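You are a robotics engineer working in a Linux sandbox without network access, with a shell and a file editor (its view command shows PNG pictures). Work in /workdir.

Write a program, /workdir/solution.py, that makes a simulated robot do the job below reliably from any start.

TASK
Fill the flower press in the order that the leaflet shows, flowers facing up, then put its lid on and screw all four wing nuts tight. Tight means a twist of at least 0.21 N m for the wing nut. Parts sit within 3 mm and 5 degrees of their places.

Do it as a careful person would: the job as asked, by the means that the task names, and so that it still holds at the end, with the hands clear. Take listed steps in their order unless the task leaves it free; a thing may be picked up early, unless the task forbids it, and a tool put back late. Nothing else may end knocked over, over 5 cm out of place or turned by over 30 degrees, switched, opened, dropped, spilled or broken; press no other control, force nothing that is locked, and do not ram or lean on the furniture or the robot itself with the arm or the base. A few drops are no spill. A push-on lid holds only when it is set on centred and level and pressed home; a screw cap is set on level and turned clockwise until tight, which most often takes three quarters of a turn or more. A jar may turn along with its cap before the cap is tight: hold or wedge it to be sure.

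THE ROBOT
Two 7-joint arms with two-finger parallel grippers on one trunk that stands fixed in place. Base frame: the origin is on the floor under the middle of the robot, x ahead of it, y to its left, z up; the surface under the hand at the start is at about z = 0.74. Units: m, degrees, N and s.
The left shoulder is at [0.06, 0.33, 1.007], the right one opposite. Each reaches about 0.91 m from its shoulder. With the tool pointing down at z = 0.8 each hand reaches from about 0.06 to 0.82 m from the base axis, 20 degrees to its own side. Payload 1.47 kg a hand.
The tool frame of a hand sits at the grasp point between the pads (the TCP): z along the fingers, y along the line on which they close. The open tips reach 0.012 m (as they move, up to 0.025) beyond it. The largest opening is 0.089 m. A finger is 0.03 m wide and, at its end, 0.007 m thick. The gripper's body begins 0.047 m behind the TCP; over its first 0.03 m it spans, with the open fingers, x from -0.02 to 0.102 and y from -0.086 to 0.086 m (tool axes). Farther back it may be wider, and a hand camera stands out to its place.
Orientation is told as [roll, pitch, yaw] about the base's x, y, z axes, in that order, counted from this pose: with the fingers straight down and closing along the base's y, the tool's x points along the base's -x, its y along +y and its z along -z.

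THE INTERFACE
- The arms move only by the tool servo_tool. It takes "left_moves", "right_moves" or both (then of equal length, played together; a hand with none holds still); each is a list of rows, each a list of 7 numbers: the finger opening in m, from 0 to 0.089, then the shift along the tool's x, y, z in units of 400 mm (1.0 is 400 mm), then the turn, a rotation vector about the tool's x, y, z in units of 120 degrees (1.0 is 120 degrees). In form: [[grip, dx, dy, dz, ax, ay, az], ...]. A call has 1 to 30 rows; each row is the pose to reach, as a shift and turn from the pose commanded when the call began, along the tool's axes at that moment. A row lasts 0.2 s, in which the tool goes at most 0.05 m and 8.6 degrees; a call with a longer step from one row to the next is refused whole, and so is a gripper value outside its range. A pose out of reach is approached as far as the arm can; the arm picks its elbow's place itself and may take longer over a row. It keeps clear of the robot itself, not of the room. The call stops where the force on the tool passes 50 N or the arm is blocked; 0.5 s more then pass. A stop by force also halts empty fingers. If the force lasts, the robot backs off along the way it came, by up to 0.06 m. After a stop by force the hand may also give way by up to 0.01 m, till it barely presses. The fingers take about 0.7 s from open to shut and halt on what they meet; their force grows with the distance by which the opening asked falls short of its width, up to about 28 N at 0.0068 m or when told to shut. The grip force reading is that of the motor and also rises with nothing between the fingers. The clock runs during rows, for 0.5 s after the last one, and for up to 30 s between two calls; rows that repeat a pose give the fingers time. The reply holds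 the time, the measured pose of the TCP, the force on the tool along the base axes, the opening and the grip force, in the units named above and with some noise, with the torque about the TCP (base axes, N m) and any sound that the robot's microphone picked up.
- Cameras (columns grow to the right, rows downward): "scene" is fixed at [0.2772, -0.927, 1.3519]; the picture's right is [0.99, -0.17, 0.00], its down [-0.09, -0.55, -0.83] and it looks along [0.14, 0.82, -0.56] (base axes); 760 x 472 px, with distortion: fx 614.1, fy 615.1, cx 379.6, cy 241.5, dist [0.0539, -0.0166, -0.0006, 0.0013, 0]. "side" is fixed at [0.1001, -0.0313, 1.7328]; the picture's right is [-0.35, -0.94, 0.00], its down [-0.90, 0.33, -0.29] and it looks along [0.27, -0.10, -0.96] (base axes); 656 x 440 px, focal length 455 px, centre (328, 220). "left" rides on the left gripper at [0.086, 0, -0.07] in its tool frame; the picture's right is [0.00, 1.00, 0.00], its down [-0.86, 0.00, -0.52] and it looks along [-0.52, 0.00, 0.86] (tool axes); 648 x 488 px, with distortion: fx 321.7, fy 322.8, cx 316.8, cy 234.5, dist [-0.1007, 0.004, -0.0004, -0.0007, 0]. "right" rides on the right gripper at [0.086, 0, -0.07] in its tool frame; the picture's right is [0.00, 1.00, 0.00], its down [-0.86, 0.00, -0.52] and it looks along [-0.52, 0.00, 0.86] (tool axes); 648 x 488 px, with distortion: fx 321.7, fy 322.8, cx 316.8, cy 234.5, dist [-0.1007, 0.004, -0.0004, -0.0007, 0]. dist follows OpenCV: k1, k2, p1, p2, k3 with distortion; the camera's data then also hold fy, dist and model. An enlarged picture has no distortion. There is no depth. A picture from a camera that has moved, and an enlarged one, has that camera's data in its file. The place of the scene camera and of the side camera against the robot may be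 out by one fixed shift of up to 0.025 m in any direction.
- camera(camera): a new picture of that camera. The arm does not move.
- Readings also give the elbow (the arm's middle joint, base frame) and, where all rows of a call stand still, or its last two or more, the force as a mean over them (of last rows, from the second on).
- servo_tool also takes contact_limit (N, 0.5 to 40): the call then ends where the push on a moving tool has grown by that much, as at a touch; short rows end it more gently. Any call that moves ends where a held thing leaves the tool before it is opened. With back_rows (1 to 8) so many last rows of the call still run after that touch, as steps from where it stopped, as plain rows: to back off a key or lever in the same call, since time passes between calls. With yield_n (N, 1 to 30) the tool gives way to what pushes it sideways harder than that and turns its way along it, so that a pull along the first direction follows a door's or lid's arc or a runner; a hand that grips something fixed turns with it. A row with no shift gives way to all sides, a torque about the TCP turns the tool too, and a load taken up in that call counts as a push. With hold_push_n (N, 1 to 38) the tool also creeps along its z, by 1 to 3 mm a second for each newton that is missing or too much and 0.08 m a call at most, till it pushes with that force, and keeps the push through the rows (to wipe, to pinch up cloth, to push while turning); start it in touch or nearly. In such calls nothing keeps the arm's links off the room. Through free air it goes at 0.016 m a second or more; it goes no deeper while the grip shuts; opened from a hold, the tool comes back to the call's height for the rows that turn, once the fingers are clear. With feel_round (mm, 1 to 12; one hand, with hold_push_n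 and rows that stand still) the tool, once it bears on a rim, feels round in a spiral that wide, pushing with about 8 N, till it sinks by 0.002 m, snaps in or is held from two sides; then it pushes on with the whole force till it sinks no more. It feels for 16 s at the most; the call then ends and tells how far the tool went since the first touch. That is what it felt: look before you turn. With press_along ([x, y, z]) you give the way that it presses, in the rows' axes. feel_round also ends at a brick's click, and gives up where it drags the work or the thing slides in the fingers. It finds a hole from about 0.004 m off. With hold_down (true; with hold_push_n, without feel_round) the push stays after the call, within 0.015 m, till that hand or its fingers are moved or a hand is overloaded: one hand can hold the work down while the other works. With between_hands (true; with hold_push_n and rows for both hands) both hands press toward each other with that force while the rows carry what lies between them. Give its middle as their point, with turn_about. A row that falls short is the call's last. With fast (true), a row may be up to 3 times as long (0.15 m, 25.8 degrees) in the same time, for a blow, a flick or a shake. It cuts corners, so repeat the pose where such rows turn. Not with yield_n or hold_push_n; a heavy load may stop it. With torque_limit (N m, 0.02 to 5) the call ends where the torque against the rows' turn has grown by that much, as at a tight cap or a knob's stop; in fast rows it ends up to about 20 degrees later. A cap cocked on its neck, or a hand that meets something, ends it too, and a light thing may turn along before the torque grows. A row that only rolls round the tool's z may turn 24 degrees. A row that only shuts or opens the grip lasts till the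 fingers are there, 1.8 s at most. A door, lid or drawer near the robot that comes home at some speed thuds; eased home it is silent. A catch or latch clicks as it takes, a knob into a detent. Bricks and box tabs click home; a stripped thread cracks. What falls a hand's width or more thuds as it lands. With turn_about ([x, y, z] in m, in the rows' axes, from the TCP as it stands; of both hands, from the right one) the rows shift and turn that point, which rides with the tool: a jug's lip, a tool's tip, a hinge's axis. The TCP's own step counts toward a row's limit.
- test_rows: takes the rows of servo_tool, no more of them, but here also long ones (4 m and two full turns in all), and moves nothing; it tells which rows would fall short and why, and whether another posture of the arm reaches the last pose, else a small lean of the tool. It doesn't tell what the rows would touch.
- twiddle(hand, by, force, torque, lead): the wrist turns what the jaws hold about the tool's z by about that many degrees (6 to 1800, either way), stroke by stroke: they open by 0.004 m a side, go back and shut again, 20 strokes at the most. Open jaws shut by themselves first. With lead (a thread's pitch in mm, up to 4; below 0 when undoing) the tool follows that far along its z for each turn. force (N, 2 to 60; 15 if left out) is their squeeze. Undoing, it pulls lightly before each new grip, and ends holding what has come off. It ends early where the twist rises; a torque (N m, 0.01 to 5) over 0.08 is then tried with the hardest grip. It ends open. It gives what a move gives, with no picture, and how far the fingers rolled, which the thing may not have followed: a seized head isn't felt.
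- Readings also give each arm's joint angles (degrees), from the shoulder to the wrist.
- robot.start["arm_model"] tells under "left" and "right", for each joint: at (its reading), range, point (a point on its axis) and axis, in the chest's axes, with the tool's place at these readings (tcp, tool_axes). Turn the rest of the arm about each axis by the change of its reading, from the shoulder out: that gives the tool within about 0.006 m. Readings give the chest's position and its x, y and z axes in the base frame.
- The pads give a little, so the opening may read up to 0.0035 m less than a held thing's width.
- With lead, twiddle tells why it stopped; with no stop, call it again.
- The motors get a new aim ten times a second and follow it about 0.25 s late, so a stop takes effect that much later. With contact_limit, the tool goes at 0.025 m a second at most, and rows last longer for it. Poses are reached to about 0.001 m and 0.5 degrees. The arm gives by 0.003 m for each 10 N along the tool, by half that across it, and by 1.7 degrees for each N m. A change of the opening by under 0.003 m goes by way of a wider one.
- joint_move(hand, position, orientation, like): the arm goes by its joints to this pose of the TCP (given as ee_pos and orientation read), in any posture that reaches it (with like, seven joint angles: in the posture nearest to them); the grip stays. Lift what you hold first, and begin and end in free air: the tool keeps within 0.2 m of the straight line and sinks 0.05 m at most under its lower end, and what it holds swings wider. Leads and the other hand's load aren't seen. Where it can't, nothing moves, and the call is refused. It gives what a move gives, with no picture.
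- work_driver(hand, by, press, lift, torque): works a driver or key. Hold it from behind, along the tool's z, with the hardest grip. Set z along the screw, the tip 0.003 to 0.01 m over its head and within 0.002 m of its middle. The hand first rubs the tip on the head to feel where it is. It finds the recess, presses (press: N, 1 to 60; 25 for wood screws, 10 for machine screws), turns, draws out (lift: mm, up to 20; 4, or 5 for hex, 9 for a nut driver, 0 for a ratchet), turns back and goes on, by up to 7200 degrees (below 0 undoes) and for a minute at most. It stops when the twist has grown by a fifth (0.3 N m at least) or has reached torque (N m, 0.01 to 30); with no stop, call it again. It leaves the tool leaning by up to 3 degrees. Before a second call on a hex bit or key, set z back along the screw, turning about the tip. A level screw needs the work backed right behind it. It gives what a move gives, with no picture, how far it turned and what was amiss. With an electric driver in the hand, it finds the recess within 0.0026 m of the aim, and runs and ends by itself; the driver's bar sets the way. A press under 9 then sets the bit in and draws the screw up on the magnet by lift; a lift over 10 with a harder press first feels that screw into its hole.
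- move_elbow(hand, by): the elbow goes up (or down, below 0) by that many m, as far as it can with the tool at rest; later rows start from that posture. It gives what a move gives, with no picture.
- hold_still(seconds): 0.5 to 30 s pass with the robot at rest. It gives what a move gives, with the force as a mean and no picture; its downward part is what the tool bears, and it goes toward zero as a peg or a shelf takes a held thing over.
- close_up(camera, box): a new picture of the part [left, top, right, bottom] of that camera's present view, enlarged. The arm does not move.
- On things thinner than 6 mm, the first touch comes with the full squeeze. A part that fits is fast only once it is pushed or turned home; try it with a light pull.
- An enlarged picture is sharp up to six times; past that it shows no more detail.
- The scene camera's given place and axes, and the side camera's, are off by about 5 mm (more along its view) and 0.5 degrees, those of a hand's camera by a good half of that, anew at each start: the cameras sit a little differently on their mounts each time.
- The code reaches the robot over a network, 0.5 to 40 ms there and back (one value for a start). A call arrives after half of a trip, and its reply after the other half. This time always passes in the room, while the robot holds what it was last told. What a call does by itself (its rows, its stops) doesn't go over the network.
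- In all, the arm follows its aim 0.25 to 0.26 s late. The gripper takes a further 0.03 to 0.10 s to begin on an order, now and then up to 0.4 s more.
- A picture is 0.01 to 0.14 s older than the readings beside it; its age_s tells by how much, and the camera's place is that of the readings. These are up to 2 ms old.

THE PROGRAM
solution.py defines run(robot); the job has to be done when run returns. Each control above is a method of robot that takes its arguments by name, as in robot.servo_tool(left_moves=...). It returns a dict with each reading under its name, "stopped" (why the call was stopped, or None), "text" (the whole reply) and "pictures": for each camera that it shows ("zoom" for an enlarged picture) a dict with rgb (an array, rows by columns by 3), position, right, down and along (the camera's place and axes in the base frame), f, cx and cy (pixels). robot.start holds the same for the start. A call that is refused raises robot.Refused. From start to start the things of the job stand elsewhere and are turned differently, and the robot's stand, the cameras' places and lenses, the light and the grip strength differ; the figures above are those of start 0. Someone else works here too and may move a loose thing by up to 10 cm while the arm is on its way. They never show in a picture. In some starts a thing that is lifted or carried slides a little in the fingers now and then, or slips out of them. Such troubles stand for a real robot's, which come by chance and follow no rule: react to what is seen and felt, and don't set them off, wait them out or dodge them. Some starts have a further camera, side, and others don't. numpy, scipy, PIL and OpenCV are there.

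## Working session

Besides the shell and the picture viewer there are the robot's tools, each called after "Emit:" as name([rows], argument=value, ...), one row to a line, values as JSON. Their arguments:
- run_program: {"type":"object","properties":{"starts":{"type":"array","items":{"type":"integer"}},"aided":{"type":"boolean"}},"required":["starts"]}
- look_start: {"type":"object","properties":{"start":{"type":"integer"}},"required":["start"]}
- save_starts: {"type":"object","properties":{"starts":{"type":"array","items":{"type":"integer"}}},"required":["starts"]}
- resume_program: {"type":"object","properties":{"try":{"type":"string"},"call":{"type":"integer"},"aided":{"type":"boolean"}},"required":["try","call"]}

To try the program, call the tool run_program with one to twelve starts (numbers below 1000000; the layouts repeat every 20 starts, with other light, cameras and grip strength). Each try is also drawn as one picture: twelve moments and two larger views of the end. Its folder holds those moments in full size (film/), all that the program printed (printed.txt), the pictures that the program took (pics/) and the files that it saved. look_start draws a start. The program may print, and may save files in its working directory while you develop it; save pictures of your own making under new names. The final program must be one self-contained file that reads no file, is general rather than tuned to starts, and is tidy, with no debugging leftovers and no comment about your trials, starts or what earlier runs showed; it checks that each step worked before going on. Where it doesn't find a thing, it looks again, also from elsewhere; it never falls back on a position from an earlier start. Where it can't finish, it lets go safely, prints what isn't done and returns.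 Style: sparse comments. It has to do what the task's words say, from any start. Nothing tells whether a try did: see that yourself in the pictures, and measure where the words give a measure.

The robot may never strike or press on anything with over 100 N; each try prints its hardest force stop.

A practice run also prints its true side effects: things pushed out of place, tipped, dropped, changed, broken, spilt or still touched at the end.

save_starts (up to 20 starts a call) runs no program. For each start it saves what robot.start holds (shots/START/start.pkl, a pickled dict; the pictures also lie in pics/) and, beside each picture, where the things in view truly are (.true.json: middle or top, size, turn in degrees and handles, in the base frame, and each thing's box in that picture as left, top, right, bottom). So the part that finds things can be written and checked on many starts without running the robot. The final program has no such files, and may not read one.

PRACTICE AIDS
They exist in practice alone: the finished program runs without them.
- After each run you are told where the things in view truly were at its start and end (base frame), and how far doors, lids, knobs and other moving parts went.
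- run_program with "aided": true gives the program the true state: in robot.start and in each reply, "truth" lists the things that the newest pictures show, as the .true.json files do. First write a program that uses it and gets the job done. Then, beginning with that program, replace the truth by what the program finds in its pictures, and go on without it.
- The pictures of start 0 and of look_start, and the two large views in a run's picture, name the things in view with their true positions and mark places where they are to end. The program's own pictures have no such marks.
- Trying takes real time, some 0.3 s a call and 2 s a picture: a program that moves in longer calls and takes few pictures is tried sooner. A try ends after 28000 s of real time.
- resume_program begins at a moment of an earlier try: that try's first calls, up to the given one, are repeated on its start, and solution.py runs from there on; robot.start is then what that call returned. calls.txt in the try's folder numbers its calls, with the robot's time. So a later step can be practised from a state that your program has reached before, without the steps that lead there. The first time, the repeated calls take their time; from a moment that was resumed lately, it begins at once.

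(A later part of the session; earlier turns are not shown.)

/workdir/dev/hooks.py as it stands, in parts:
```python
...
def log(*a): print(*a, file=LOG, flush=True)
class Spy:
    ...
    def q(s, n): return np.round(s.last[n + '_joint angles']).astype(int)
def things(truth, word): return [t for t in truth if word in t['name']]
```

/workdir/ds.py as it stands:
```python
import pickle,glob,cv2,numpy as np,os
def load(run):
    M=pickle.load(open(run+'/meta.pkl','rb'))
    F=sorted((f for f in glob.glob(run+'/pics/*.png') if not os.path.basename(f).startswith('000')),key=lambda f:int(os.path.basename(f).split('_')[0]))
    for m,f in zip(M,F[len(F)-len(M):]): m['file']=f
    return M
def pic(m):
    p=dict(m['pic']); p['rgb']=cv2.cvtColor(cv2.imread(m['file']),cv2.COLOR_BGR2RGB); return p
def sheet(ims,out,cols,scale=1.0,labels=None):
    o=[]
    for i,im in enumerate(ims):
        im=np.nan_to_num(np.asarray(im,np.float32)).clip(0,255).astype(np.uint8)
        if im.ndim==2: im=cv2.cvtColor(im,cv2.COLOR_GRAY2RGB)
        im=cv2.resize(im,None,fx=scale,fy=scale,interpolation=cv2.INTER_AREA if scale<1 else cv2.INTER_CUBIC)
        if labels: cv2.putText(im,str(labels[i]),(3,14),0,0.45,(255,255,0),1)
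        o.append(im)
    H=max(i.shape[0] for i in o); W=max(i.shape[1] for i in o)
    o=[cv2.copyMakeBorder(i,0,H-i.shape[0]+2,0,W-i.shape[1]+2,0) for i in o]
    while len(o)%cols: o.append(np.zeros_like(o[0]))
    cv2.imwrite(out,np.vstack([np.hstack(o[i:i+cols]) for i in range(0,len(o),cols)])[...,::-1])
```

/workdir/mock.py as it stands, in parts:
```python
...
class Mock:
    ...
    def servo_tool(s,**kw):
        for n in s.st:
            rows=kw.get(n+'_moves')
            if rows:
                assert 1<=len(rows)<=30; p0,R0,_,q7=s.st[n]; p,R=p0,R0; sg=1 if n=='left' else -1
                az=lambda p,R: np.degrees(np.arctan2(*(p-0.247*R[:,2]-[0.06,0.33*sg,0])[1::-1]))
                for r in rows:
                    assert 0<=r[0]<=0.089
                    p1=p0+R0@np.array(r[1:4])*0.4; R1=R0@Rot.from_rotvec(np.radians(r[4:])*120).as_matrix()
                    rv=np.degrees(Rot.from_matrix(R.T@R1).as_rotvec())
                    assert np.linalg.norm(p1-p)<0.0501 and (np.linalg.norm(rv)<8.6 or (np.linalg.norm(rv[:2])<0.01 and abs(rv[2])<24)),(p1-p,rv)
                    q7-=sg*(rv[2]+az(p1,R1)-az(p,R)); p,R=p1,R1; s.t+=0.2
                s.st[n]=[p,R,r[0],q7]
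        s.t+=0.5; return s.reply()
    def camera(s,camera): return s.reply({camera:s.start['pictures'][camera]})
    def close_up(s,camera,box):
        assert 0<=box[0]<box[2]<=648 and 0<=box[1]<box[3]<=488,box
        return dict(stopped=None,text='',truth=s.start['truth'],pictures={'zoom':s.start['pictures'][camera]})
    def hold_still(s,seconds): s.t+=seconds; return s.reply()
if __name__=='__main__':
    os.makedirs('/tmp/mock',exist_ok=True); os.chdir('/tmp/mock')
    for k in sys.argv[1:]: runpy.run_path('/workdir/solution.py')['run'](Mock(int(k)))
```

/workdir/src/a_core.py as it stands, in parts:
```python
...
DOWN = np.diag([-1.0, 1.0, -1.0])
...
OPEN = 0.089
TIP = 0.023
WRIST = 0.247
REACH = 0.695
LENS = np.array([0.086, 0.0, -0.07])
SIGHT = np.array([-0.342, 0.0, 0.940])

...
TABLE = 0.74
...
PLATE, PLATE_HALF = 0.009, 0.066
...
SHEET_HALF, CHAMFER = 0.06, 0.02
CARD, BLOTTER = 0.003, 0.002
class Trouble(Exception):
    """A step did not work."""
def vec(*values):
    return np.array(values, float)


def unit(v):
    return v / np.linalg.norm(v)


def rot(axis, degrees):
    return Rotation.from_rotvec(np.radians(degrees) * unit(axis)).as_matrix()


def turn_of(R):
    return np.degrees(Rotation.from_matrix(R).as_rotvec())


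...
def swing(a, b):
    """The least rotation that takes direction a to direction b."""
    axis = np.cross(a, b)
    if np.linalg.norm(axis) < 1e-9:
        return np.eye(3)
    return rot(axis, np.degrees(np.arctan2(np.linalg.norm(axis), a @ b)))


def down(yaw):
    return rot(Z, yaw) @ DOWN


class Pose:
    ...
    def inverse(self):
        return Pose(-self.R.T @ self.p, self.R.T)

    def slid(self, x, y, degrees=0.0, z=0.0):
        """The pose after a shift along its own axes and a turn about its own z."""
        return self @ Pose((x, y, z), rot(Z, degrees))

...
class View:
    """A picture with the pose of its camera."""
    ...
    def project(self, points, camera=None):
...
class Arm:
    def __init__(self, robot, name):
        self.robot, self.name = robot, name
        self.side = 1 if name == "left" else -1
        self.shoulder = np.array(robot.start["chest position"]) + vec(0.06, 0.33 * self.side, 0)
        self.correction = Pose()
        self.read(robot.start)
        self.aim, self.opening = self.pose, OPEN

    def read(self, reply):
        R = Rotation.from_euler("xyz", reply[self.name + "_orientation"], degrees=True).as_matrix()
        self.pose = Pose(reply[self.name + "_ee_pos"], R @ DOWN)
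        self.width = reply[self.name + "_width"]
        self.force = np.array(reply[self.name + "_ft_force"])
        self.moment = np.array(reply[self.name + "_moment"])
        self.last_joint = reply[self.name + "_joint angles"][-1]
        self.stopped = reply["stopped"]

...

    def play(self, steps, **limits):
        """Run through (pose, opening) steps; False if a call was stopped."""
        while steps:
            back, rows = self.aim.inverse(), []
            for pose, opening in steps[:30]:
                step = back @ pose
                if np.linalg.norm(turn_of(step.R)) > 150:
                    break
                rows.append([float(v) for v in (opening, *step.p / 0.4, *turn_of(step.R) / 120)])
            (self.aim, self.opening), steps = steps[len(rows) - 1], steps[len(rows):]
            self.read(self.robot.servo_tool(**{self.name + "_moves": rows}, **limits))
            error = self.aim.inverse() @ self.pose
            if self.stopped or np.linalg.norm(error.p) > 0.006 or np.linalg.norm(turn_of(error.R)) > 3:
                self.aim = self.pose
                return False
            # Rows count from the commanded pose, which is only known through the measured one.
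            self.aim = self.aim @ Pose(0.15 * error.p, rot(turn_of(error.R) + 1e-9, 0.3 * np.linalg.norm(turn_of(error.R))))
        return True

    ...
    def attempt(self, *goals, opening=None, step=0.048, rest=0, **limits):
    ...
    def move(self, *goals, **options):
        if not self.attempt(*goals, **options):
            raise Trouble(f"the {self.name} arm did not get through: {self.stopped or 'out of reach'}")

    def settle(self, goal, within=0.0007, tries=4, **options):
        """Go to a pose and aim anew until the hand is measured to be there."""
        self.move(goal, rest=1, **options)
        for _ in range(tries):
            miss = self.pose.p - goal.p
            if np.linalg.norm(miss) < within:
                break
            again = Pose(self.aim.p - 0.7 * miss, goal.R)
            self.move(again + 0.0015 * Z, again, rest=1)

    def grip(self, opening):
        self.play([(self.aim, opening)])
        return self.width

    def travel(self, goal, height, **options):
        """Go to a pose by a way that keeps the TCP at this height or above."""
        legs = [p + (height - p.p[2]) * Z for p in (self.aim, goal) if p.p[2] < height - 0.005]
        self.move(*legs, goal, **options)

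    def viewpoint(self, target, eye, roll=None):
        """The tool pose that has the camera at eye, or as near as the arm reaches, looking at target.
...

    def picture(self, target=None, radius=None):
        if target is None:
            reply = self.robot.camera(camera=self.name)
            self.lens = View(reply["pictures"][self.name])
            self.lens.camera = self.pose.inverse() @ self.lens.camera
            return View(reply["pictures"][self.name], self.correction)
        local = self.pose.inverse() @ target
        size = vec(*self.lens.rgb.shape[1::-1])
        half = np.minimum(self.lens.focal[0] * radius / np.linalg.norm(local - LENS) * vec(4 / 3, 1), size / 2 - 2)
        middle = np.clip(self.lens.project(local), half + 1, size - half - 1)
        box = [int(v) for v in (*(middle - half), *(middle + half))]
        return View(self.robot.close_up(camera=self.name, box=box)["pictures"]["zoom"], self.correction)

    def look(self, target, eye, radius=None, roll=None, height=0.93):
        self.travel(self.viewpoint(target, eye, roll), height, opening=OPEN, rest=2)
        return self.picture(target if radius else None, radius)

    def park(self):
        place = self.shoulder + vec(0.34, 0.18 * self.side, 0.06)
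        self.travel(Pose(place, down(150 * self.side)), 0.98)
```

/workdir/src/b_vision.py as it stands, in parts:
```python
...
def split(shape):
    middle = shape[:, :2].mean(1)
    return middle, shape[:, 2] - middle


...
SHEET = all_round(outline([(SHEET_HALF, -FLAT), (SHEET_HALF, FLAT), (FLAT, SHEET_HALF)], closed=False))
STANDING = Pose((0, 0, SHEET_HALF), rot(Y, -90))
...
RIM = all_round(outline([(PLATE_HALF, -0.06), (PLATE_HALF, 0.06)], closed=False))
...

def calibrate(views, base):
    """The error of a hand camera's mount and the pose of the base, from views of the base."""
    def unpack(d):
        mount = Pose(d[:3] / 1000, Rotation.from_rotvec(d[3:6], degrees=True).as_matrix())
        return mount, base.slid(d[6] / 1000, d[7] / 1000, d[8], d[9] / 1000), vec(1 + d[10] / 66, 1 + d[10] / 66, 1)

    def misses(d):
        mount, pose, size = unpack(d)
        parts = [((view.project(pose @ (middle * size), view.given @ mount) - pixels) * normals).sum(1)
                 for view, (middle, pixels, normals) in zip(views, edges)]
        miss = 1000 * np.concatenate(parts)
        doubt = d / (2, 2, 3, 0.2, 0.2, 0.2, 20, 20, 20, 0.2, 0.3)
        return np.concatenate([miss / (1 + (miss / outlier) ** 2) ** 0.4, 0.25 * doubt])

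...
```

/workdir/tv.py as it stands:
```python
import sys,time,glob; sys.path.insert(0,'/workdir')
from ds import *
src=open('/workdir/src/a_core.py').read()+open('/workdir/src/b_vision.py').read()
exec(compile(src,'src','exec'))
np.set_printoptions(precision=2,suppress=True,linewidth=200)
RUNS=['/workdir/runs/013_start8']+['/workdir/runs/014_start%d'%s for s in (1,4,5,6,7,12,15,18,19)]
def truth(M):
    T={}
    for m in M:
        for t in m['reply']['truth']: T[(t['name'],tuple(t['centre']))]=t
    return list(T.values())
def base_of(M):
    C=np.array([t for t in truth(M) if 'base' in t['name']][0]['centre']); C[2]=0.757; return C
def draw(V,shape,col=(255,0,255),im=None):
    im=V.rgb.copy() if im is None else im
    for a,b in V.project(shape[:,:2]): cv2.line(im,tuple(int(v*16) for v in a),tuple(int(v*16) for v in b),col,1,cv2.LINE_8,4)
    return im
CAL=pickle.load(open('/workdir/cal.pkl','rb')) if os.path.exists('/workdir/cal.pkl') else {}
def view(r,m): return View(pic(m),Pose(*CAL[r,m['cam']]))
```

```bash
cd /workdir
python3 - <<'E'
s=open('src/a_core.py').read()
s=s.replace('''        self.correction = Pose()
        self.read(robot.start)
        self.aim, self.opening = self.pose, OPEN
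''','''        self.correction, self.bias, self.base = Pose(), np.zeros(3), None
        self.read(robot.start)
        self.aim, self.opening = self.pose, OPEN
''')
s=s.replace('''Pose(reply[self.name + "_ee_pos"], R @ DOWN)''','''Pose(reply[self.name + "_ee_pos"] + self.bias, R @ DOWN)''')
s=s.replace('''            error = self.aim.inverse() @ self.pose
            if self.stopped or np.linalg.norm(error.p) > 0.006 or np.linalg.norm(turn_of(error.R)) > 3:
                self.aim = self.pose
                return False
''','''            if not self.stopped and not self.arrived():
                self.wait(1.5)
            if self.stopped or not self.arrived():
                self.aim = self.pose
                return False
            error = self.aim.inverse() @ self.pose
''')
s=s.replace('''    def play(self, steps, **limits):''','''    def arrived(self):
        error = self.aim.inverse() @ self.pose
        return np.linalg.norm(error.p) < 0.005 and np.linalg.norm(turn_of(error.R)) < 3

    def wait(self, seconds):
        self.read(self.robot.hold_still(seconds=seconds))

    def play(self, steps, **limits):''')
a=s.index('    def settle'); b=s.index('    def grip')
s=s[:a]+'''    def settle(self, goal, within=0.0007, tries=5, **options):
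        """Go to a pose and aim anew until the hand is measured to be there."""
        self.move(goal, rest=1, **options)
        for _ in range(tries):
            miss = self.pose.p - goal.p
            if np.linalg.norm(miss * (1, 1, 0.6)) < within:
                break
            again = Pose(self.aim.p - 0.5 * miss, goal.R)
            self.move(again + 0.002 * Z, again, rest=1)

    def touch(self, depth, force=3, step=0.001):
        """Go down until something is met; False if nothing is."""
        self.attempt(self.aim + -depth * Z, step=step, contact_limit=force)
        return bool(self.stopped)

'''+s[b:]
a=s.index('    def picture')
s=s[:a]+'''    def picture(self, target=None, radius=None):
        """The whole view, or an enlarged one of the ball of this radius round the target."""
        if radius is None:
            reply = self.robot.camera(camera=self.name)
            self.read(reply)
            self.lens = View(reply["pictures"][self.name])
            self.lens.camera = self.pose.inverse() @ self.lens.camera
            return View(reply["pictures"][self.name], self.correction)
        local = self.pose.inverse() @ target
        size = vec(*self.lens.rgb.shape[1::-1])
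        half = np.minimum(self.lens.focal[0] * radius / np.linalg.norm(local - LENS) * vec(4 / 3, 1), size / 2 - 2)
        middle = np.clip(self.lens.project(local), half + 1, size - half - 1)
        box = [int(v) for v in (*(middle - half), *(middle + half))]
        return View(self.robot.close_up(camera=self.name, box=box)["pictures"]["zoom"], self.correction)

    def wake(self):
        """Take the hand to a known posture, and match its readings to the place given for its camera."""
        self.park()
        self.wait(0.5)
        self.bias = self.bias + self.picture().given.p - self.pose @ LENS

    def look(self, target, eye, radius=None, roll=None, height=0.93):
        self.travel(self.viewpoint(target, eye, roll), height, opening=OPEN, rest=2)
        return self.picture(target, radius)

    def fly(self, goal, posture):
        """Go through free air to a pose, by the joints if possible, so that the arm unwinds."""
        self.travel(Pose(self.aim.p * (1, 1, 0) + max(self.aim.p[2], HIGH) * Z, self.aim.R), HIGH)
        angles = Rotation.from_matrix(goal.R @ DOWN).as_euler("xyz", degrees=True)
        try:
            self.read(self.robot.joint_move(hand=self.name, position=goal.p.tolist(), orientation=angles.tolist(),
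                                            like=list(posture)))
            self.aim = goal if not self.stopped else self.pose
        except self.robot.Refused:
            self.move(goal)

    def park(self):
        place = Pose(self.shoulder + vec(0.34, 0.18 * self.side, 0.06), down(150 * self.side))
        if np.linalg.norm(self.aim.p - place.p) > 0.01:
            self.travel(Pose(place.p, swing(self.aim.R[:, 2], -Z) @ self.aim.R), 0.98)
            self.fly(place, (-28, 0, 0, 110, 0, 70, -58))
'''
s=s.replace("REACH = 0.695\n","REACH = 0.695\nHIGH = 1.02\n")
open('src/a_core.py','w').write(s)

s=open('src/b_vision.py').read()
s=s.replace('def calibrate(views, base):','def calibrate(views, base, height_doubt):')
s=s.replace("20, 20, 20, 0.2, 0.3)","20, 20, 20, height_doubt, 0.3)")
open('src/b_vision.py','w').write(s)
E
cat > src/c_job.py <<'E'


class Job:
    def __init__(self, robot):
        self.robot = robot
        self.arms = self.right, self.left = Arm(robot, "right"), Arm(robot, "left")
        self.base = None
        self.stack = 0.0
        self.fetcher = {"card": self.left}

    def other(self, arm):
        return self.left if arm is self.right else self.right

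    def find_press(self):
        for arm in self.arms:
            arm.wake()
        for arm, x, y in ((self.right, 0.33, -0.15), (self.right, 0.45, -0.05), (self.left, 0.38, 0.15)):
            self.base = find_base(arm.look(vec(x + 0.17, y, TABLE), vec(x, y, 1.19), roll=30))
            if self.base:
                return
            arm.park()
        raise Trouble("the press was not found")

    def gauge(self, arm):
        """Calibrate a hand's camera on the base of the press, whose height is found by touch."""
        self.other(arm).park()
        centre, s = self.base.p, arm.side
        eyes = (-0.17, 0.03 * s, 0.27), (-0.02, 0.12 * s, 0.29), (0, 0, 0.26), (-0.03, -0.08 * s, 0.34)
        views = [arm.look(centre, centre + eye, 0.1, roll) for eye, roll in zip(eyes, (30, 110, 190, 260))]
        base = calibrate(views, self.base, 5)[1]
        spot = base @ vec(-0.03, 0.03 * s, TIP + 0.008)
        arm.travel(Pose(spot, down(180)), 0.9, opening=0)
        if not arm.touch(0.018):
            raise Trouble("the base of the press was not felt")
        base.p[2] = arm.pose.p[2] - TIP
        arm.move(arm.aim + 0.1 * Z)
        arm.correction, arm.base = calibrate(views, base, 0.2)
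        self.base = arm.base

    def read_order(self):
        arm, centre = self.right, self.base.p
        for eye in (-0.08, 0, 0.36), (-0.05, -0.08, 0.32), (-0.14, 0.06, 0.4):
            order = read_leaflet(arm.look(centre + (0.29, 0, 0.12), centre + eye, roll=30), arm.base)
            if order:
                return [kind for flower in order for kind in ("card", flower)]
        raise Trouble("the leaflet could not be read")

    def find_sheet(self, kind):
        """The arm on whose side a sheet of this kind stands, and the pose of the farthest such sheet."""
        first = self.fetcher.get(kind, self.right)
        for back, out in (0.22, 0.0), (0.17, 0.06):
            for arm in first, self.other(first):
                area = arm.base.slid(0, 0.26 * arm.side, z=-PLATE)
                view = arm.look(area @ vec(-0.04, 0, 0.06), area @ vec(-back, out * arm.side, 0.37), 0.19, roll=45)
                sheets = [pose for name, pose in find_sheets(view, area, (0.16, 0.15, 0)) if name == kind]
                if sheets:
                    self.fetcher[kind] = arm
                    return arm, max(sheets, key=lambda pose: pose.p[0])
                arm.park()
        raise Trouble(f"no {kind} stands in a holder")

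    def take_sheet(self, arm, sheet):
        """Pinch a standing sheet by its outer edge and lift it; its pose in the hand."""
        s = arm.side
        slant = 22 if arm.base.p[1] * s > 0 else 8
        R = sheet.R @ rot(Z, -s * slant) @ np.array([X, s * Z, -s * Y]).T
        grasp = Pose(sheet @ vec(0, s * (SHEET_HALF - 0.012), 0) - TIP * R[:, 2], R)
        above = Pose(grasp.p * (1, 1, 0) + HIGH * Z, R)
        arm.fly(above, (-35, 20, 10, 115, 50, 100, -142))
        arm.move(grasp + 0.085 * Z, opening=0.026)
        arm.move(grasp, step=0.006, rest=1, contact_limit=6)
        if not 0.0005 < arm.grip(0) < 0.005:
            raise Trouble("the sheet is not between the fingers")
        held = arm.pose.inverse() @ sheet
        held = Pose(held.p * (1, 0, 1), swing(held.R[:, 2], s * Y) @ held.R)
        arm.move(arm.aim + 0.03 * Z, step=0.01)
        arm.move(arm.aim + 0.12 * Z)
        return held

    def lay_sheet(self, arm, held, thickness):
        """Set the sheet's far edge down between the bolts, then lower the near edge on one finger."""
        s, watcher = arm.side, self.other(arm)
        place = arm.base.slid(0, s * (thickness - 0.0005), z=self.stack)
        hinge = place @ Pose((0, -s * SHEET_HALF, 0))
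        tilted = (hinge + 0.0015 * Z) @ Pose(R=rot(X, 25 * s)) @ Pose((0, s * SHEET_HALF, thickness / 2))
        clear = s * 0.007 * place.R[:, 1]
        hover = tilted + clear + 0.04 * Z
        arm.move((hover + 0.1 * Z) @ held.inverse(), hover @ held.inverse())
        held = self.see_in_hand(arm, watcher, held)
        tool = tilted @ held.inverse()
        arm.move(tool + clear + 0.04 * Z)
        arm.move(tool + clear + 0.003 * Z, step=0.005, contact_limit=4)
        arm.settle(tool, 0.0009, 2, step=0.003)

        start, steps = arm.aim.R, []
        slope = np.radians(50)
        pointing = place.R @ vec(0, -s * np.cos(slope), -np.sin(slope))
        turn = turn_of(start.T @ np.array([place.R[:, 0], np.cross(pointing, place.R[:, 0]), pointing]).T)
        last = np.degrees(max(0.011 - self.stack, 0.005) / (2 * SHEET_HALF))
        lower = -np.sign(start[2, 1])
        for k in np.linspace(0, 1, 13)[1:]:
            R = start @ rot(turn, min(1, 1.5 * k) * np.linalg.norm(turn))
            edge = hinge @ (rot(X, s * (25 + (last - 25) * k)) @ vec(0, 2 * s * SHEET_HALF, 0))
            opening = thickness + (0.018 - thickness) * min(1, 2 * k)
            tip = edge + unit(R[:, 2] * (0, 1, 1)) * (0.012 - 0.008 * k)
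            steps.append((Pose(tip - R @ vec(0, lower * opening / 2, TIP), R), opening))
        arm.play(steps)
        arm.move(arm.aim + s * 0.01 * Y, step=0.002)
        arm.move(arm.aim + vec(0, s * 0.01, 0.03), step=0.015)
        arm.move(arm.aim + 0.12 * Z)

    def see_in_hand(self, arm, watcher, held):
        frame = watcher.base @ arm.base.inverse() @ arm.pose
        centre = (frame @ held).p
        for eye in (-0.05, -0.14 * arm.side, 0.25), (-0.12, -0.1 * arm.side, 0.24):
            view = watcher.look(centre, centre + eye, 0.1, roll=60)
            sheet, agreed = locate(view, frame @ held, SHEET, 0.012, 10)
            if agreed > 0.4:
                return frame.inverse() @ sheet
        raise Trouble("the sheet is not seen in the hand")

    def see_top(self, arm):
        """The pose of the top sheet against its place."""
        place = arm.base.slid(0, 0, z=self.stack)
        view = arm.look(place.p, place.p + 0.26 * Z, 0.085)
        sheet, agreed = locate(view, place, SHEET, 0.006, 6, 0.0005)
        return place.inverse() @ sheet, agreed, kind_of(view, sheet)

    def add_sheet(self, kind):
        arm, sheet = self.find_sheet(kind)
        thickness = CARD if kind == "card" else BLOTTER
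        self.other(arm).park()
        self.lay_sheet(arm, self.take_sheet(arm, sheet), thickness)
        self.stack += thickness
        arm.park()
        self.see_top(self.other(arm))

    def do(self):
        self.find_press()
        self.gauge(self.right)
        order = self.read_order()
        self.gauge(self.left)
        for kind in order:
            self.add_sheet(kind)


def run(robot):
    job = Job(robot)
    try:
        job.do()
    except (Trouble, robot.Refused) as trouble:
        print("Not done:", trouble)
E
cat > dev/spy.py <<'E'

# ---- dev spy: wraps Job methods for logging
import traceback, functools
_run = run
SP = [None]
def fmt(v):
    if isinstance(v, Pose): return 'P(%.1f,%.1f,%.1f|%s)' % (*v.p * 1000, ','.join('%.1f' % a for a in turn_of(v.R)))
    if isinstance(v, Arm): return v.name
    if isinstance(v, View): return 'view'
    if isinstance(v, (tuple, list)): return '(' + ' '.join(map(fmt, v)) + ')'
    if isinstance(v, (float, np.floating)): return '%.4g' % v
    return str(v)
def tline(word, origin=None):
    S = SP[0]
    o = np.zeros(3) if origin is None else origin
    return ' | '.join('%s %d,%d,%d y%d t%d' % (t['name'].split()[0][:4] if 'blot' in t['name'] else t['name'].split()[-1][:4], *np.round((vec(*t['centre']) - o) * 1000), t['yaw'], t['tilt']) for t in S.truth if word(t))
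def stack():
    S = SP[0]; b = things(S.truth, 'base')
    if b:
        c = vec(*b[0]['centre']); c[2] = 0.757
        log('   TRUTH', b[0]['centre'], b[0]['yaw'], tline(lambda t: np.hypot(*(vec(*t['centre']) - c)[:2]) < 0.09 and 'board' not in t['name'] and 'base' not in t['name'], c))
DEPTH = [0]
def wrapm(cls, name, after=None, tag=True):
    f = getattr(cls, name) if cls else globals()[name]
    @functools.wraps(f)
    def g(*a, **k):
        S = SP[0]; old = S.tag
        if cls and tag: S.tag = name
        DEPTH[0] += 1
        try: r = f(*a, **k)
        except Trouble as e:
            log('TROUBLE in', name, e, 'q', S.q('left'), S.q('right')); raise
        finally: S.tag = old; DEPTH[0] -= 1
        log(' ' * DEPTH[0] + '#%d t%.0f' % (S.n, S.last['time']), name, fmt(a[1:] if cls else ()), '->', fmt(r))
        if after: after(*a)
        return r
    setattr(cls, name, g) if cls else globals().__setitem__(name, g)
for n in [n for n in vars(Job) if not n.startswith('_') and callable(getattr(Job, n)) and n not in QUIET]:
    wrapm(Job, n, (lambda *a: stack()) if n.startswith('see_') else None)
for n in LOUD: wrapm(None, n)
_fly, _settle = Arm.fly, Arm.settle
def fly(s, goal, posture):
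    _fly(s, goal, posture); log('     fly', s.name, 't%.0f' % SP[0].last['time'], SP[0].q(s.name), 'err %.1f' % (1000 * np.linalg.norm(s.pose.p - goal.p)))
def settle(s, goal, *a, **k):
    n = SP[0].n; _settle(s, goal, *a, **k); log('     settle', SP[0].n - n, np.round((s.pose.p - goal.p) * 1000, 1), SP[0].q(s.name), 'F', s.force)
Arm.fly, Arm.settle = fly, settle
def run(robot):
    t0 = time.time(); S = SP[0] = Spy(robot)
    try: (MAIN or _run)(S)
    except Exception: log(traceback.format_exc()); print('EXC', traceback.format_exc()[-300:])
    log('END t%.0f real %.0f calls %d' % (S.last['time'], time.time() - t0, S.n))
E
cat > dev/opts.py <<'E'
QUIET = ('other', 'do')
LOUD = ('calibrate', 'locate')
MAIN = None
E
cat > build.sh <<'E'
#!/bin/bash
cd /workdir
if [ "$1" = final ]; then cat src/a_core.py src/b_vision.py src/c_job.py > solution.py
else cat src/a_core.py src/b_vision.py src/c_job.py dev/hooks.py dev/opts.py ${1:+dev/$1.py} dev/spy.py > solution.py; fi
python3 -m pyflakes solution.py 2>/dev/null | head; python3 -c "import ast;ast.parse(open('solution.py').read())"
E
chmod +x build.sh; ./build.sh
python3 - <<'E'
s=open('/workdir/mock.py').read()
s=s.replace("    def hold_still","""    def joint_move(s,hand,position,orientation,like):
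        s.st[hand][:2]=np.array(position),Rot.from_euler('xyz',orientation,degrees=True).as_matrix()@D; s.st[hand][3]=like[-1]; s.t+=3; return s.reply()
    def hold_still""")
s=s.replace("        s.t+=0.5; return s.reply()","        s.t+=0.5; r=s.reply()\n        if kw.get('contact_limit')==3 or 'torque_limit' in kw: r['stopped']='touch'\n        return r")
s=s.replace("    def camera(s,camera): return s.reply({camera:s.start['pictures'][camera]})","    def camera(s,camera):\n        p=dict(s.start['pictures'][camera]); P,R=s.st[camera][:2]; p['position']=P+R@[.086,0,-.07]; p['right'],p['down'],p['along']=R[:,1],R@[-.856,0,-.517],R@[-.517,0,.856]\n        return s.reply({camera:p})")
s=s.replace("for k in sys.argv[1:]: runpy.run_path('/workdir/solution.py')['run'](Mock(int(k)))","""for k in sys.argv[1:]:
        G={}; exec(compile(open('/workdir/solution.py').read(),'/workdir/solution.py','exec'),G); M=Mock(int(k)); G['M']=M
        exec(open('/workdir/dev/fake.py').read(),G); G['run'](M)""")
open('/workdir/mock.py','w').write(s)
E
cat > dev/fake.py <<'E'
TT=M.start['truth']; _C=vec(*things(TT,'base')[0]['centre']); _C[2]=0.757
find_base=lambda v: Pose(_C)
calibrate=lambda v,b,d: (Pose(),Pose(_C))
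read_leaflet=lambda v,b: ('pansy','fern','marigold')
find_sheets=lambda v,a,s: [(t['name'].split()[0].replace('corrugated','card'),Pose(t['centre'],STANDING.R)) for t in TT if t['tilt']>80 and 'nut' not in t['name']]
locate=lambda v,g,*a: (g,1.0)
kind_of=lambda v,s: 'card'
E
python3 mock.py 0; head -50 /tmp/mock/log.txt | cut -c1-200; tail -3 /tmp/mock/log.txt
```

```text
     fly right t6 [  0   0   0   0   0   0 -58] err 0.0
     fly left t12 [  0   0   0   0   0   0 -58] err 0.0
#13 t17 find_press () -> None
  #23 t35 touch 
#24 t36 gauge (right) -> None
#27 t43 read_order () -> (card pansy card fern card marigold)
     fly right t49 [  0   0   0   0   0   0 -58] err 0.0
  #41 t70 touch 
#42 t71 gauge (left) -> None
 #45 t78 find_sheet (card) -> (left P(510.0,140.0,808.0|0.0,-90.0,0.0))
     fly left t81 [   0    0    0    0    0    0 -142] err 0.0
 #52 t89 take_sheet (left P(510.0,140.0,808.0|0.0,-90.0,0.0)) -> P(6.7,0.0,70.5|-89.8,6.3,6.3)
  #55 t96 see_in_hand (left right P(6.7,0.0,70.5|-89.8,6.3,6.3)) -> P(6.7,0.0,70.5|-89.8,6.3,6.3)
   TRUTH [0.48, -0.185, 0.768] -90.0 
     settle 1 [-0.  0. -0.] [ 0  0  0  0  0  0 -8] F [-0.2  0.   0.2]
 #62 t107 lay_sheet (left P(6.7,0.0,70.5|-89.8,6.3,6.3) 0.003) -> None
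     fly left t114 [  0   0   0   0   0   0 -58] err 0.0
 #67 t117 see_top (right) -> (P(0.0,0.0,0.0|0.0,0.0,0.0) 1 card)
   TRUTH [0.48, -0.185, 0.768] -90.0 
#67 t117 add_sheet (card) -> None
 #69 t119 find_sheet (pansy) -> (right P(514.0,-360.0,808.0|0.0,-90.0,0.0))
     fly right t123 [   0    0    0    0    0    0 -142] err 0.0
 #76 t131 take_sheet (right P(514.0,-360.0,808.0|0.0,-90.0,0.0)) -> P(18.0,0.0,67.5|88.8,17.3,-17.3)
  #79 t139 see_in_hand (right left P(18.0,0.0,67.5|88.8,17.3,-17.3)) -> P(18.0,0.0,67.5|88.8,17.3,-17.3)
   TRUTH [0.48, -0.185, 0.768] -90.0 
     settle 1 [ 0. -0. -0.] [  0   0   0   0   0   0 -29] F [0.2 0.3 1.1]
 #86 t150 lay_sheet (right P(18.0,0.0,67.5|88.8,17.3,-17.3) 0.002) -> None
     fly right t155 [  0   0   0   0   0   0 -58] err 0.0
 #91 t159 see_top (left) -> (P(0.0,0.0,0.0|0.0,0.0,0.0) 1 card)
   TRUTH [0.48, -0.185, 0.768] -90.0 
#91 t159 add_sheet (pansy) -> None
 #93 t163 find_sheet (card) -> (left P(510.0,140.0,808.0|0.0,-90.0,0.0))
     fly left t167 [   0    0    0    0    0    0 -142] err 0.0
 #100 t175 take_sheet (left P(510.0,140.0,808.0|0.0,-90.0,0.0)) -> P(6.7,0.0,70.5|-89.8,6.3,6.3)
  #103 t182 see_in_hand (left right P(6.7,0.0,70.5|-89.8,6.3,6.3)) -> P(6.7,0.0,70.5|-89.8,6.3,6.3)
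   TRUTH [0.48, -0.185, 0.768] -90.0 
     settle 1 [-0.  0. -0.] [ 0  0  0  0  0  0 -8] F [-0.2  0.   0.2]
 #110 t193 lay_sheet (left P(6.7,0.0,70.5|-89.8,6.3,6.3) 0.003) -> None
     fly left t200 [  0   0   0   0   0   0 -58] err 0.0
 #115 t202 see_top (right) -> (P(0.0,0.0,0.0|0.0,0.0,0.0) 1 card)
   TRUTH [0.48, -0.185, 0.768] -90.0 
#115 t202 add_sheet (card) -> None
 #117 t204 find_sheet (fern) -> (right P(439.0,-500.0,808.0|0.0,-90.0,0.0))
     fly right t208 [   0    0    0    0    0    0 -142] err 0.0
 #124 t216 take_sheet (right P(439.0,-500.0,808.0|0.0,-90.0,0.0)) -> P(18.0,0.0,67.5|88.8,17.3,-17.3)
  #127 t224 see_in_hand (right left P(18.0,0.0,67.5|88.8,17.3,-17.3)) -> P(18.0,0.0,67.5|88.8,17.3,-17.3)
   TRUTH [0.48, -0.185, 0.768] -90.0 
     settle 1 [0. 0. 0.] [  0   0   0   0   0   0 -13] F [0.2 0.3 1.1]
 #134 t235 lay_sheet (right P(18.0,0.0,67.5|88.8,17.3,-17.3) 0.002) -> None
     fly right t240 [  0   0   0   0   0   0 -58] err 0.0
   TRUTH [0.48, -0.185, 0.768] -90.0 
#187 t329 add_sheet (marigold) -> None
END t329 real 1 calls 187
```

Emit:
run_program(starts=[0], aided=true)

```text
start 0: the program ran to its end; ended at 7 s after 5 calls; force stops 0; side effects: none; picture: runs/015_start0/film.png
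truly, at the start (base frame, m): corrugated card middle [0.36, 0.14, 0.808], turned -90.0 degrees; pansy blotter middle [0.514, -0.36, 0.808], turned -90.0 degrees; corrugated card middle [0.435, 0.14, 0.808], turned -90.0 degrees; fern blotter middle [0.439, -0.5, 0.808], turned -90.0 degrees; corrugated card middle [0.51, 0.14, 0.808], turned -90.0 degrees; marigold blotter middle [0.364, -0.375, 0.808], turned -90.0 degrees; flower press lid middle [0.5, -0.017, 0.76], turned -90.0 degrees; wing nut middle [0.484, -0.317, 0.756], turned 111.0 degrees; wing nut middle [0.605, -0.035, 0.756], turned -135.0 degrees; wing nut middle [0.356, 0.052, 0.756], turned -106.0 degrees; wing nut middle [0.419, -0.291, 0.756], turned 136.0 degrees; flower press base middle [0.48, -0.185, 0.768], turned -90.0 degrees; flower press drawing board middle [0.47, -0.185, 0.75], turned -90.0 degrees
truly, at the end (base frame, m): corrugated card middle [0.36, 0.14, 0.808], turned -90.0 degrees; pansy blotter middle [0.514, -0.36, 0.808], turned -90.0 degrees; corrugated card middle [0.435, 0.14, 0.808], turned -90.0 degrees; fern blotter middle [0.439, -0.5, 0.808], turned -90.0 degrees; corrugated card middle [0.51, 0.14, 0.808], turned -90.0 degrees; marigold blotter middle [0.364, -0.375, 0.808], turned -90.0 degrees; flower press lid middle [0.5, -0.017, 0.76], turned -90.0 degrees; wing nut middle [0.484, -0.317, 0.756], turned 111.0 degrees; wing nut middle [0.605, -0.035, 0.756], turned -135.0 degrees; wing nut middle [0.356, 0.052, 0.756], turned -106.0 degrees; wing nut middle [0.419, -0.291, 0.756], turned 136.0 degrees
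EXC , line 252, in picture
    self.read(reply)
    ~~~~~~~~~^^^^^^^
  File "solution.py", line 137, in read
    R = Rotation.from_euler("xyz", reply[self.name + "_orientation"], degrees=True).as_matrix()
                                   ~~~~~^^^^^^^^^^^^^^^^^^^^^^^^^^^^
KeyError: 'right_orientation'
```

```bash
cd /workdir && python3 - <<'E'
s=open('src/a_core.py').read()
s=s.replace("            self.read(reply)\n            self.lens","            self.lens")
open('src/a_core.py','w').write(s)
s=open('mock.py').read()
s=s.replace("return s.reply({camera:p})","return dict(stopped=None,text='',truth=s.start['truth'],pictures={camera:p})")
open('mock.py','w').write(s)
E
./build.sh; python3 mock.py 0; tail -1 /tmp/mock/log.txt; cat runs/015_start0/log.txt | head -5
```

```text
END t329 real 1 calls 187
     fly right t6 [-26 -18  -1 119   0  79 -58] err 0.5
  #5 t6  ['taken']
Traceback (most recent call last):
  File "solution.py", line 797, in run
    try: (MAIN or _run)(S)
```

Emit:
run_program(starts=[0], aided=true)

```text
start 0: the program ran to its end; ended at 238 s after 130 calls; force stops 0; side effects: press fern is still touched; picture: runs/016_start0/film.png
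truly, at the start (base frame, m): corrugated card middle [0.36, 0.14, 0.808], turned -90.0 degrees; pansy blotter middle [0.514, -0.36, 0.808], turned -90.0 degrees; corrugated card middle [0.435, 0.14, 0.808], turned -90.0 degrees; fern blotter middle [0.439, -0.5, 0.808], turned -90.0 degrees; corrugated card middle [0.51, 0.14, 0.808], turned -90.0 degrees; marigold blotter middle [0.364, -0.375, 0.808], turned -90.0 degrees; flower press lid middle [0.5, -0.017, 0.76], turned -90.0 degrees; wing nut middle [0.484, -0.317, 0.756], turned 111.0 degrees; wing nut middle [0.605, -0.035, 0.756], turned -135.0 degrees; wing nut middle [0.356, 0.052, 0.756], turned -106.0 degrees; wing nut middle [0.419, -0.291, 0.756], turned 136.0 degrees; flower press base middle [0.48, -0.185, 0.768], turned -90.0 degrees; flower press drawing board middle [0.47, -0.185, 0.75], turned -90.0 degrees
truly, at the end (base frame, m): corrugated card middle [0.359, 0.14, 0.808], turned -90.0 degrees; pansy blotter middle [0.478, -0.184, 0.761], turned -90.0 degrees; corrugated card middle [0.478, -0.186, 0.763], turned -90.0 degrees; fern blotter middle [0.479, -0.187, 0.834], turned -90.0 degrees; corrugated card middle [0.479, -0.186, 0.758], turned -90.0 degrees; marigold blotter middle [0.364, -0.375, 0.808], turned -90.0 degrees; flower press lid middle [0.499, -0.017, 0.76], turned -90.0 degrees; wing nut middle [0.483, -0.317, 0.756], turned 111.0 degrees; wing nut middle [0.604, -0.035, 0.756], turned -135.0 degrees; wing nut middle [0.355, 0.052, 0.756], turned -106.0 degrees; wing nut middle [0.418, -0.291, 0.756], turned 136.0 degrees; flower press base middle [0.479, -0.185, 0.768], turned -90.0 degrees; flower press drawing board middle [0.469, -0.185, 0.75], turned -90.0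 degrees; flower press leaflet middle [0.771, -0.114, 0.873], turned -92.0 degrees
Not done: the sheet is not seen in the hand
```

```bash
cd /workdir && grep -v "taken" runs/016_start0/log.txt | cut -c1-190
```

```text
     fly right t6 [-26 -18  -1 119   0  79 -58] err 0.5
     fly left t12 [-26 -18  -1 119  -1  79 -57] err 0.2
#13 t18 find_press () -> None
 #21 t33 calibrate () -> (P(-1.0,-2.5,4.7|0.1,0.1,-0.2) P(479.2,-183.9,754.8|0.0,0.0,0.3))
  #23 t39 stopped in row 8 (right hand): the force on the tool changed 
 #24 t40 calibrate () -> (P(-1.7,0.0,2.2|0.5,0.2,0.0) P(479.1,-184.0,758.5|0.0,0.0,0.1))
#24 t40 gauge (right) -> None
#27 t47 read_order () -> (card pansy card fern card marigold)
     fly right t53 [-26 -18  -1 119   0  79 -57] err 0.4
 #39 t68 calibrate () -> (P(-0.4,1.1,4.1|0.4,-0.1,-0.1) P(480.2,-184.1,756.2|0.0,0.0,0.3))
  #41 t74 stopped in row 9 (left hand): the force on the tool changed  
 #42 t75 calibrate () -> (P(-0.1,1.7,3.6|0.5,-0.2,-0.1) P(480.2,-184.1,757.1|0.0,0.0,0.4))
#42 t75 gauge (left) -> None
  #45 t84 locate () -> (P(435.7,142.0,748.1|0.0,0.0,1.7) 0.7045)
  #45 t84 locate () -> (P(507.4,141.1,748.1|0.0,0.0,0.3) 0.6136)
  #45 t84 locate () -> (P(427.7,-5.8,748.1|0.0,0.0,2.2) 0.3409)
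  #45 t84 locate () -> (P(487.4,-4.7,748.1|0.0,0.0,-0.1) 0.4318)
  #45 t84 locate () -> (P(360.0,140.6,748.1|0.0,0.0,2.6) 0.6591)
  #45 t84 locate () -> (P(411.4,114.6,748.1|0.0,0.0,4.3) 0.2727)
 #45 t84 find_sheet (card) -> (left P(507.4,141.1,808.1|0.2,-90.0,0.2))
     fly left t87 [ -27   11   11  122   71   95 -135] err 1.1
 #52 t96 take_sheet (left P(507.4,141.1,808.1|0.2,-90.0,0.2)) -> P(7.1,0.0,71.6|-89.8,6.1,6.1)
   #55 t103 locate () -> (P(480.2,-179.5,825.6|25.3,0.1,0.7) 0.4318)
  #55 t103 see_in_hand (left right P(7.1,0.0,71.6|-89.8,6.1,6.1)) -> P(7.9,-0.0,71.9|-89.8,6.6,6.6)
   TRUTH [0.48, -0.185, 0.768] -90.0 card 0,5,69 y-90 t24
     settle 2 [-0.5 -0.6 -0.7] [  7  41  29 109  82  43 -47] F [ 0.  -0.5  0.1]
 #63 t116 lay_sheet (left P(7.1,0.0,71.6|-89.8,6.1,6.1) 0.003) -> None
     fly left t123 [-26 -18  -1 119   0  79 -58] err 0.7
  #68 t125 locate () -> (P(478.4,-186.0,761.5|0.0,0.0,0.1) 0.9091)
 #68 t125 see_top (right) -> (P(-0.7,-2.0,0.0|0.0,0.0,0.0) 0.9091 card)
   TRUTH [0.48, -0.185, 0.768] -90.0 card 0,-1,1 y-90 t0
#68 t125 add_sheet (card) -> None
  #70 t128 locate () -> (P(438.2,-499.1,749.5|0.0,0.0,-0.0) 0.8182)
  #70 t128 locate () -> (P(362.6,-374.4,749.5|0.0,0.0,0.7) 0.5455)
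  #70 t128 locate () -> (P(513.4,-358.7,749.5|0.0,0.0,1.5) 0.7045)
  #70 t128 locate () -> (P(529.1,-296.8,749.5|0.0,0.0,-0.7) 0.2045)
  #70 t128 locate () -> (P(416.1,-351.0,749.5|0.0,0.0,0.2) 0.4091)
  #70 t128 locate () -> (P(481.9,-329.3,749.5|0.0,0.0,-0.9) 0.2727)
 #70 t128 find_sheet (pansy) -> (right P(513.4,-358.7,809.5|1.2,-90.0,1.2))
     fly right t132 [ -52   26   18   94   46  106 -130] err 1.4
 #77 t140 take_sheet (right P(513.4,-358.7,809.5|1.2,-90.0,1.2)) -> P(17.9,-0.0,67.1|88.8,17.2,-17.2)
   #80 t148 locate () -> (P(478.2,-187.3,826.4|-25.4,-0.3,0.5) 0.4318)
  #80 t148 see_in_hand (right left P(17.9,-0.0,67.1|88.8,17.2,-17.2)) -> P(15.6,-0.0,68.2|88.8,17.1,-17.1)
   TRUTH [0.48, -0.185, 0.768] -90.0 pans -2,-3,71 y-90 t25 | card 0,-1,1 y-90 t0
     settle 1 [-0.8 -0.4  0.2] [-25  39  14 106  41  86 -47] F [ 0.3 -0.2 -0.1]
 #87 t160 lay_sheet (right P(17.9,-0.0,67.1|88.8,17.2,-17.2) 0.002) -> None
     fly right t164 [-29 -18   1 119   0  79 -58] err 0.9
  #92 t168 locate () -> (P(479.8,-182.2,762.1|0.0,0.0,0.1) 1)
 #92 t168 see_top (left) -> (P(-0.3,1.9,0.0|0.0,0.0,-0.3) 1 pansy)
   TRUTH [0.48, -0.185, 0.768] -90.0 pans -1,2,4 y-90 t0 | card -1,-1,1 y-90 t0
#92 t168 add_sheet (pansy) -> None
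  #94 t172 locate () -> (P(431.9,140.5,748.1|0.0,0.0,0.5) 0.6591)
  #94 t172 locate () -> (P(427.3,-8.6,748.1|0.0,0.0,0.8) 0.3409)
  #94 t172 locate () -> (P(359.5,140.5,748.1|0.0,0.0,2.7) 0.6364)
  #94 t172 locate () -> (P(487.3,-5.3,748.1|0.0,0.0,0.4) 0.4091)
  #94 t172 locate () -> (P(429.6,-60.0,748.1|0.0,0.0,2.0) 0.2955)
  #94 t172 locate () -> (P(502.3,-50.1,748.1|0.0,0.0,1.0) 0.3864)
 #94 t172 find_sheet (card) -> (left P(431.9,140.5,808.1|0.4,-90.0,0.4))
     fly left t176 [ -14   -2   -6  137   70   97 -138] err 0.6
 #101 t185 take_sheet (left P(431.9,140.5,808.1|0.4,-90.0,0.4)) -> P(6.6,0.0,71.1|-89.8,6.4,6.4)
   #104 t193 locate () -> (P(478.1,-181.3,831.2|25.0,-0.1,0.8) 0.4545)
  #104 t193 see_in_hand (left right P(6.6,0.0,71.1|-89.8,6.4,6.4)) -> P(7.2,0.0,71.6|-89.8,6.9,6.9)
   TRUTH [0.479, -0.185, 0.768] -90.0 pans 0,2,4 y-90 t0 | card -1,4,74 y-89 t24 | card 0,-1,1 y-90 t0
     settle 1 [-0.4  0.5  0. ] [ 13  38  22 109  84  47 -46] F [0.6 0.1 0.6]
 #111 t204 lay_sheet (left P(6.6,0.0,71.1|-89.8,6.4,6.4) 0.003) -> None
     fly left t210 [-27 -18  -1 119   0  79 -58] err 0.9
  #116 t212 locate () -> (P(477.5,-185.8,766.5|0.0,0.0,-0.1) 0.5)
 #116 t212 see_top (right) -> (P(-1.6,-1.8,0.0|0.0,0.0,-0.2) 0.5 card)
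   TRUTH [0.479, -0.185, 0.768] -90.0 pans 0,1,4 y-90 t0 | card -1,-1,6 y-90 t0 | card 0,-1,1 y-90 t0
#116 t212 add_sheet (card) -> None
  #118 t215 locate () -> (P(362.3,-374.6,749.5|0.0,0.0,0.7) 0.5455)
  #118 t215 locate () -> (P(439.1,-499.3,749.5|0.0,0.0,-1.2) 0.7045)
  #118 t215 locate () -> (P(415.4,-348.4,749.5|0.0,0.0,0.3) 0.3182)
  #118 t215 locate () -> (P(502.4,-326.8,749.5|0.0,0.0,0.1) 0.4545)
  #118 t215 locate () -> (P(382.7,-492.9,749.5|0.0,0.0,1.9) 0.4773)
  #118 t215 locate () -> (P(364.3,-411.0,749.5|0.0,0.0,-1.9) 0.4318)
 #118 t215 find_sheet (fern) -> (right P(439.1,-499.3,809.5|-1.0,-90.0,-1.0))
     fly right t219 [ -62   33   11   80   38  120 -135] err 1.4
 #125 t228 take_sheet (right P(439.1,-499.3,809.5|-1.0,-90.0,-1.0)) -> P(16.9,-0.0,66.7|88.8,17.3,-17.3)
   #128 t236 locate () -> (P(480.9,-187.4,833.1|-25.2,-0.0,0.1) 0.3636)
   #130 t238 locate () -> (P(481.2,-187.4,833.1|-25.2,0.0,0.2) 0.3636)
TROUBLE in see_in_hand the sheet is not seen in the hand q [  24    9   22  105   11   48 -142] [-26  34  14 106  42  90 -45]
TROUBLE in lay_sheet the sheet is not seen in the hand q [  24    9   22  105   11   48 -142] [-26  34  14 106  42  90 -45]
TROUBLE in add_sheet the sheet is not seen in the hand q [  24    9   22  105   11   48 -142] [-26  34  14 106  42  90 -45]
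END t238 real 289 calls 130
```

```bash
cd /workdir && cat > show.py <<'E'
import sys; from ds import *
run,tags,cols,scale=sys.argv[1],sys.argv[2].split(','),int(sys.argv[3]),float(sys.argv[4])
M=[m for r in run.split(',') for m in load('runs/'+r) if m['tag'] in tags]
if len(sys.argv)>5: M=eval('M[%s]'%sys.argv[5])
sheet([pic(m)['rgb'] for m in M],'v/a.png',cols,scale,['%s %d'%(m['tag'],m['n']) for m in M])
E
python3 show.py 016_start0 see_in_hand,see_top 4 0.5
```

```text
(no output)
```

View /workdir/v/a.png

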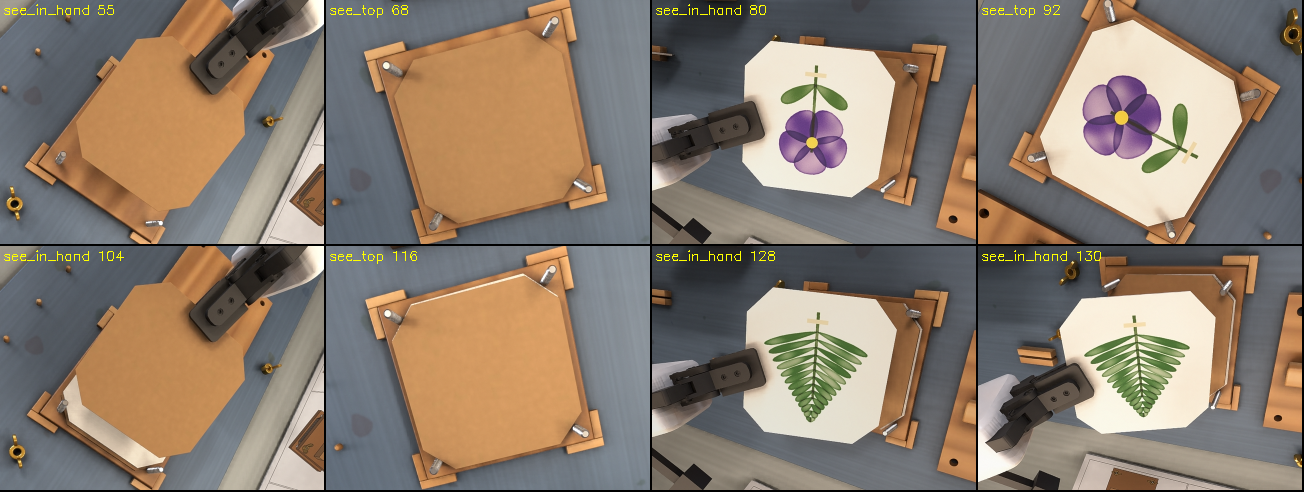

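```bash
cd /workdir && cat > tdbg.py <<'E'
from tv import *
M=load('runs/016_start0')
def P(x,y,z,a,b,c): return Pose(vec(x,y,z)/1000,Rotation.from_rotvec([a,b,c],degrees=True).as_matrix())
cal={'right':P(-1.7,0.0,2.2,0.5,0.2,0.0),'left':P(-0.1,1.7,3.6,0.5,-0.2,-0.1)}
G={55:P(480.2,-179.5,825.6,25.3,0.1,0.7),80:P(478.2,-187.3,826.4,-25.4,-0.3,0.5),104:P(478.1,-181.3,831.2,25.0,-0.1,0.8),128:P(480.9,-187.4,833.1,-25.2,0,0.1)}
ims=[]
for m in M:
    if m['n'] in G:
        V=View(pic(m),cal[m['cam']]); g=G[m['n']]
        for dz in (0,1,2,3,4):
            p,a=locate(V,g.slid(0,0,0,dz/1000),SHEET,0.004,3); print(m['n'],dz,'%.2f'%a,p.p*1000,[t['centre'] for t in m['reply']['truth'] if 20<t['tilt']<30])
        ims.append(draw(V,g@SHEET))
sheet(ims,'v/a.png',2,1)
E
python3 tdbg.py
```

```text
55 0 0.43 [ 480.05 -179.29  825.7 ] [[0.48, -0.18, 0.826]]
55 1 0.52 [ 479.63 -179.58  826.67] [[0.48, -0.18, 0.826]]
55 2 0.59 [ 478.26 -179.84  827.66] [[0.48, -0.18, 0.826]]
55 3 0.93 [ 478.32 -180.12  828.63] [[0.48, -0.18, 0.826]]
55 4 0.93 [ 478.34 -180.58  829.52] [[0.48, -0.18, 0.826]]
80 0 0.36 [ 479.59 -188.42  826.94] [[0.478, -0.188, 0.828]]
80 1 0.50 [ 479.2  -187.09  827.41] [[0.478, -0.188, 0.828]]
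80 2 0.93 [ 478.31 -186.81  828.38] [[0.478, -0.188, 0.828]]
80 3 0.93 [ 478.36 -186.51  829.35] [[0.478, -0.188, 0.828]]
80 4 0.93 [ 478.29 -186.1   830.26] [[0.478, -0.188, 0.828]]
104 0 0.45 [ 478.   -181.11  831.29] [[0.478, -0.181, 0.831]]
104 1 0.45 [ 477.58 -181.43  832.24] [[0.478, -0.181, 0.831]]
104 2 0.59 [ 477.17 -181.71  833.22] [[0.478, -0.181, 0.831]]
104 3 0.73 [ 476.77 -182.02  834.17] [[0.478, -0.181, 0.831]]
104 4 0.84 [ 476.39 -182.29  835.15] [[0.478, -0.181, 0.831]]
128 0 0.43 [ 479.6  -186.46  832.66] [[0.479, -0.187, 0.834]]
128 1 0.50 [ 479.65 -186.17  833.62] [[0.479, -0.187, 0.834]]
128 2 0.93 [ 479.72 -185.88  834.59] [[0.479, -0.187, 0.834]]
128 3 0.93 [ 479.74 -185.55  835.55] [[0.479, -0.187, 0.834]]
128 4 0.93 [ 479.68 -185.17  836.47] [[0.479, -0.187, 0.834]]
```

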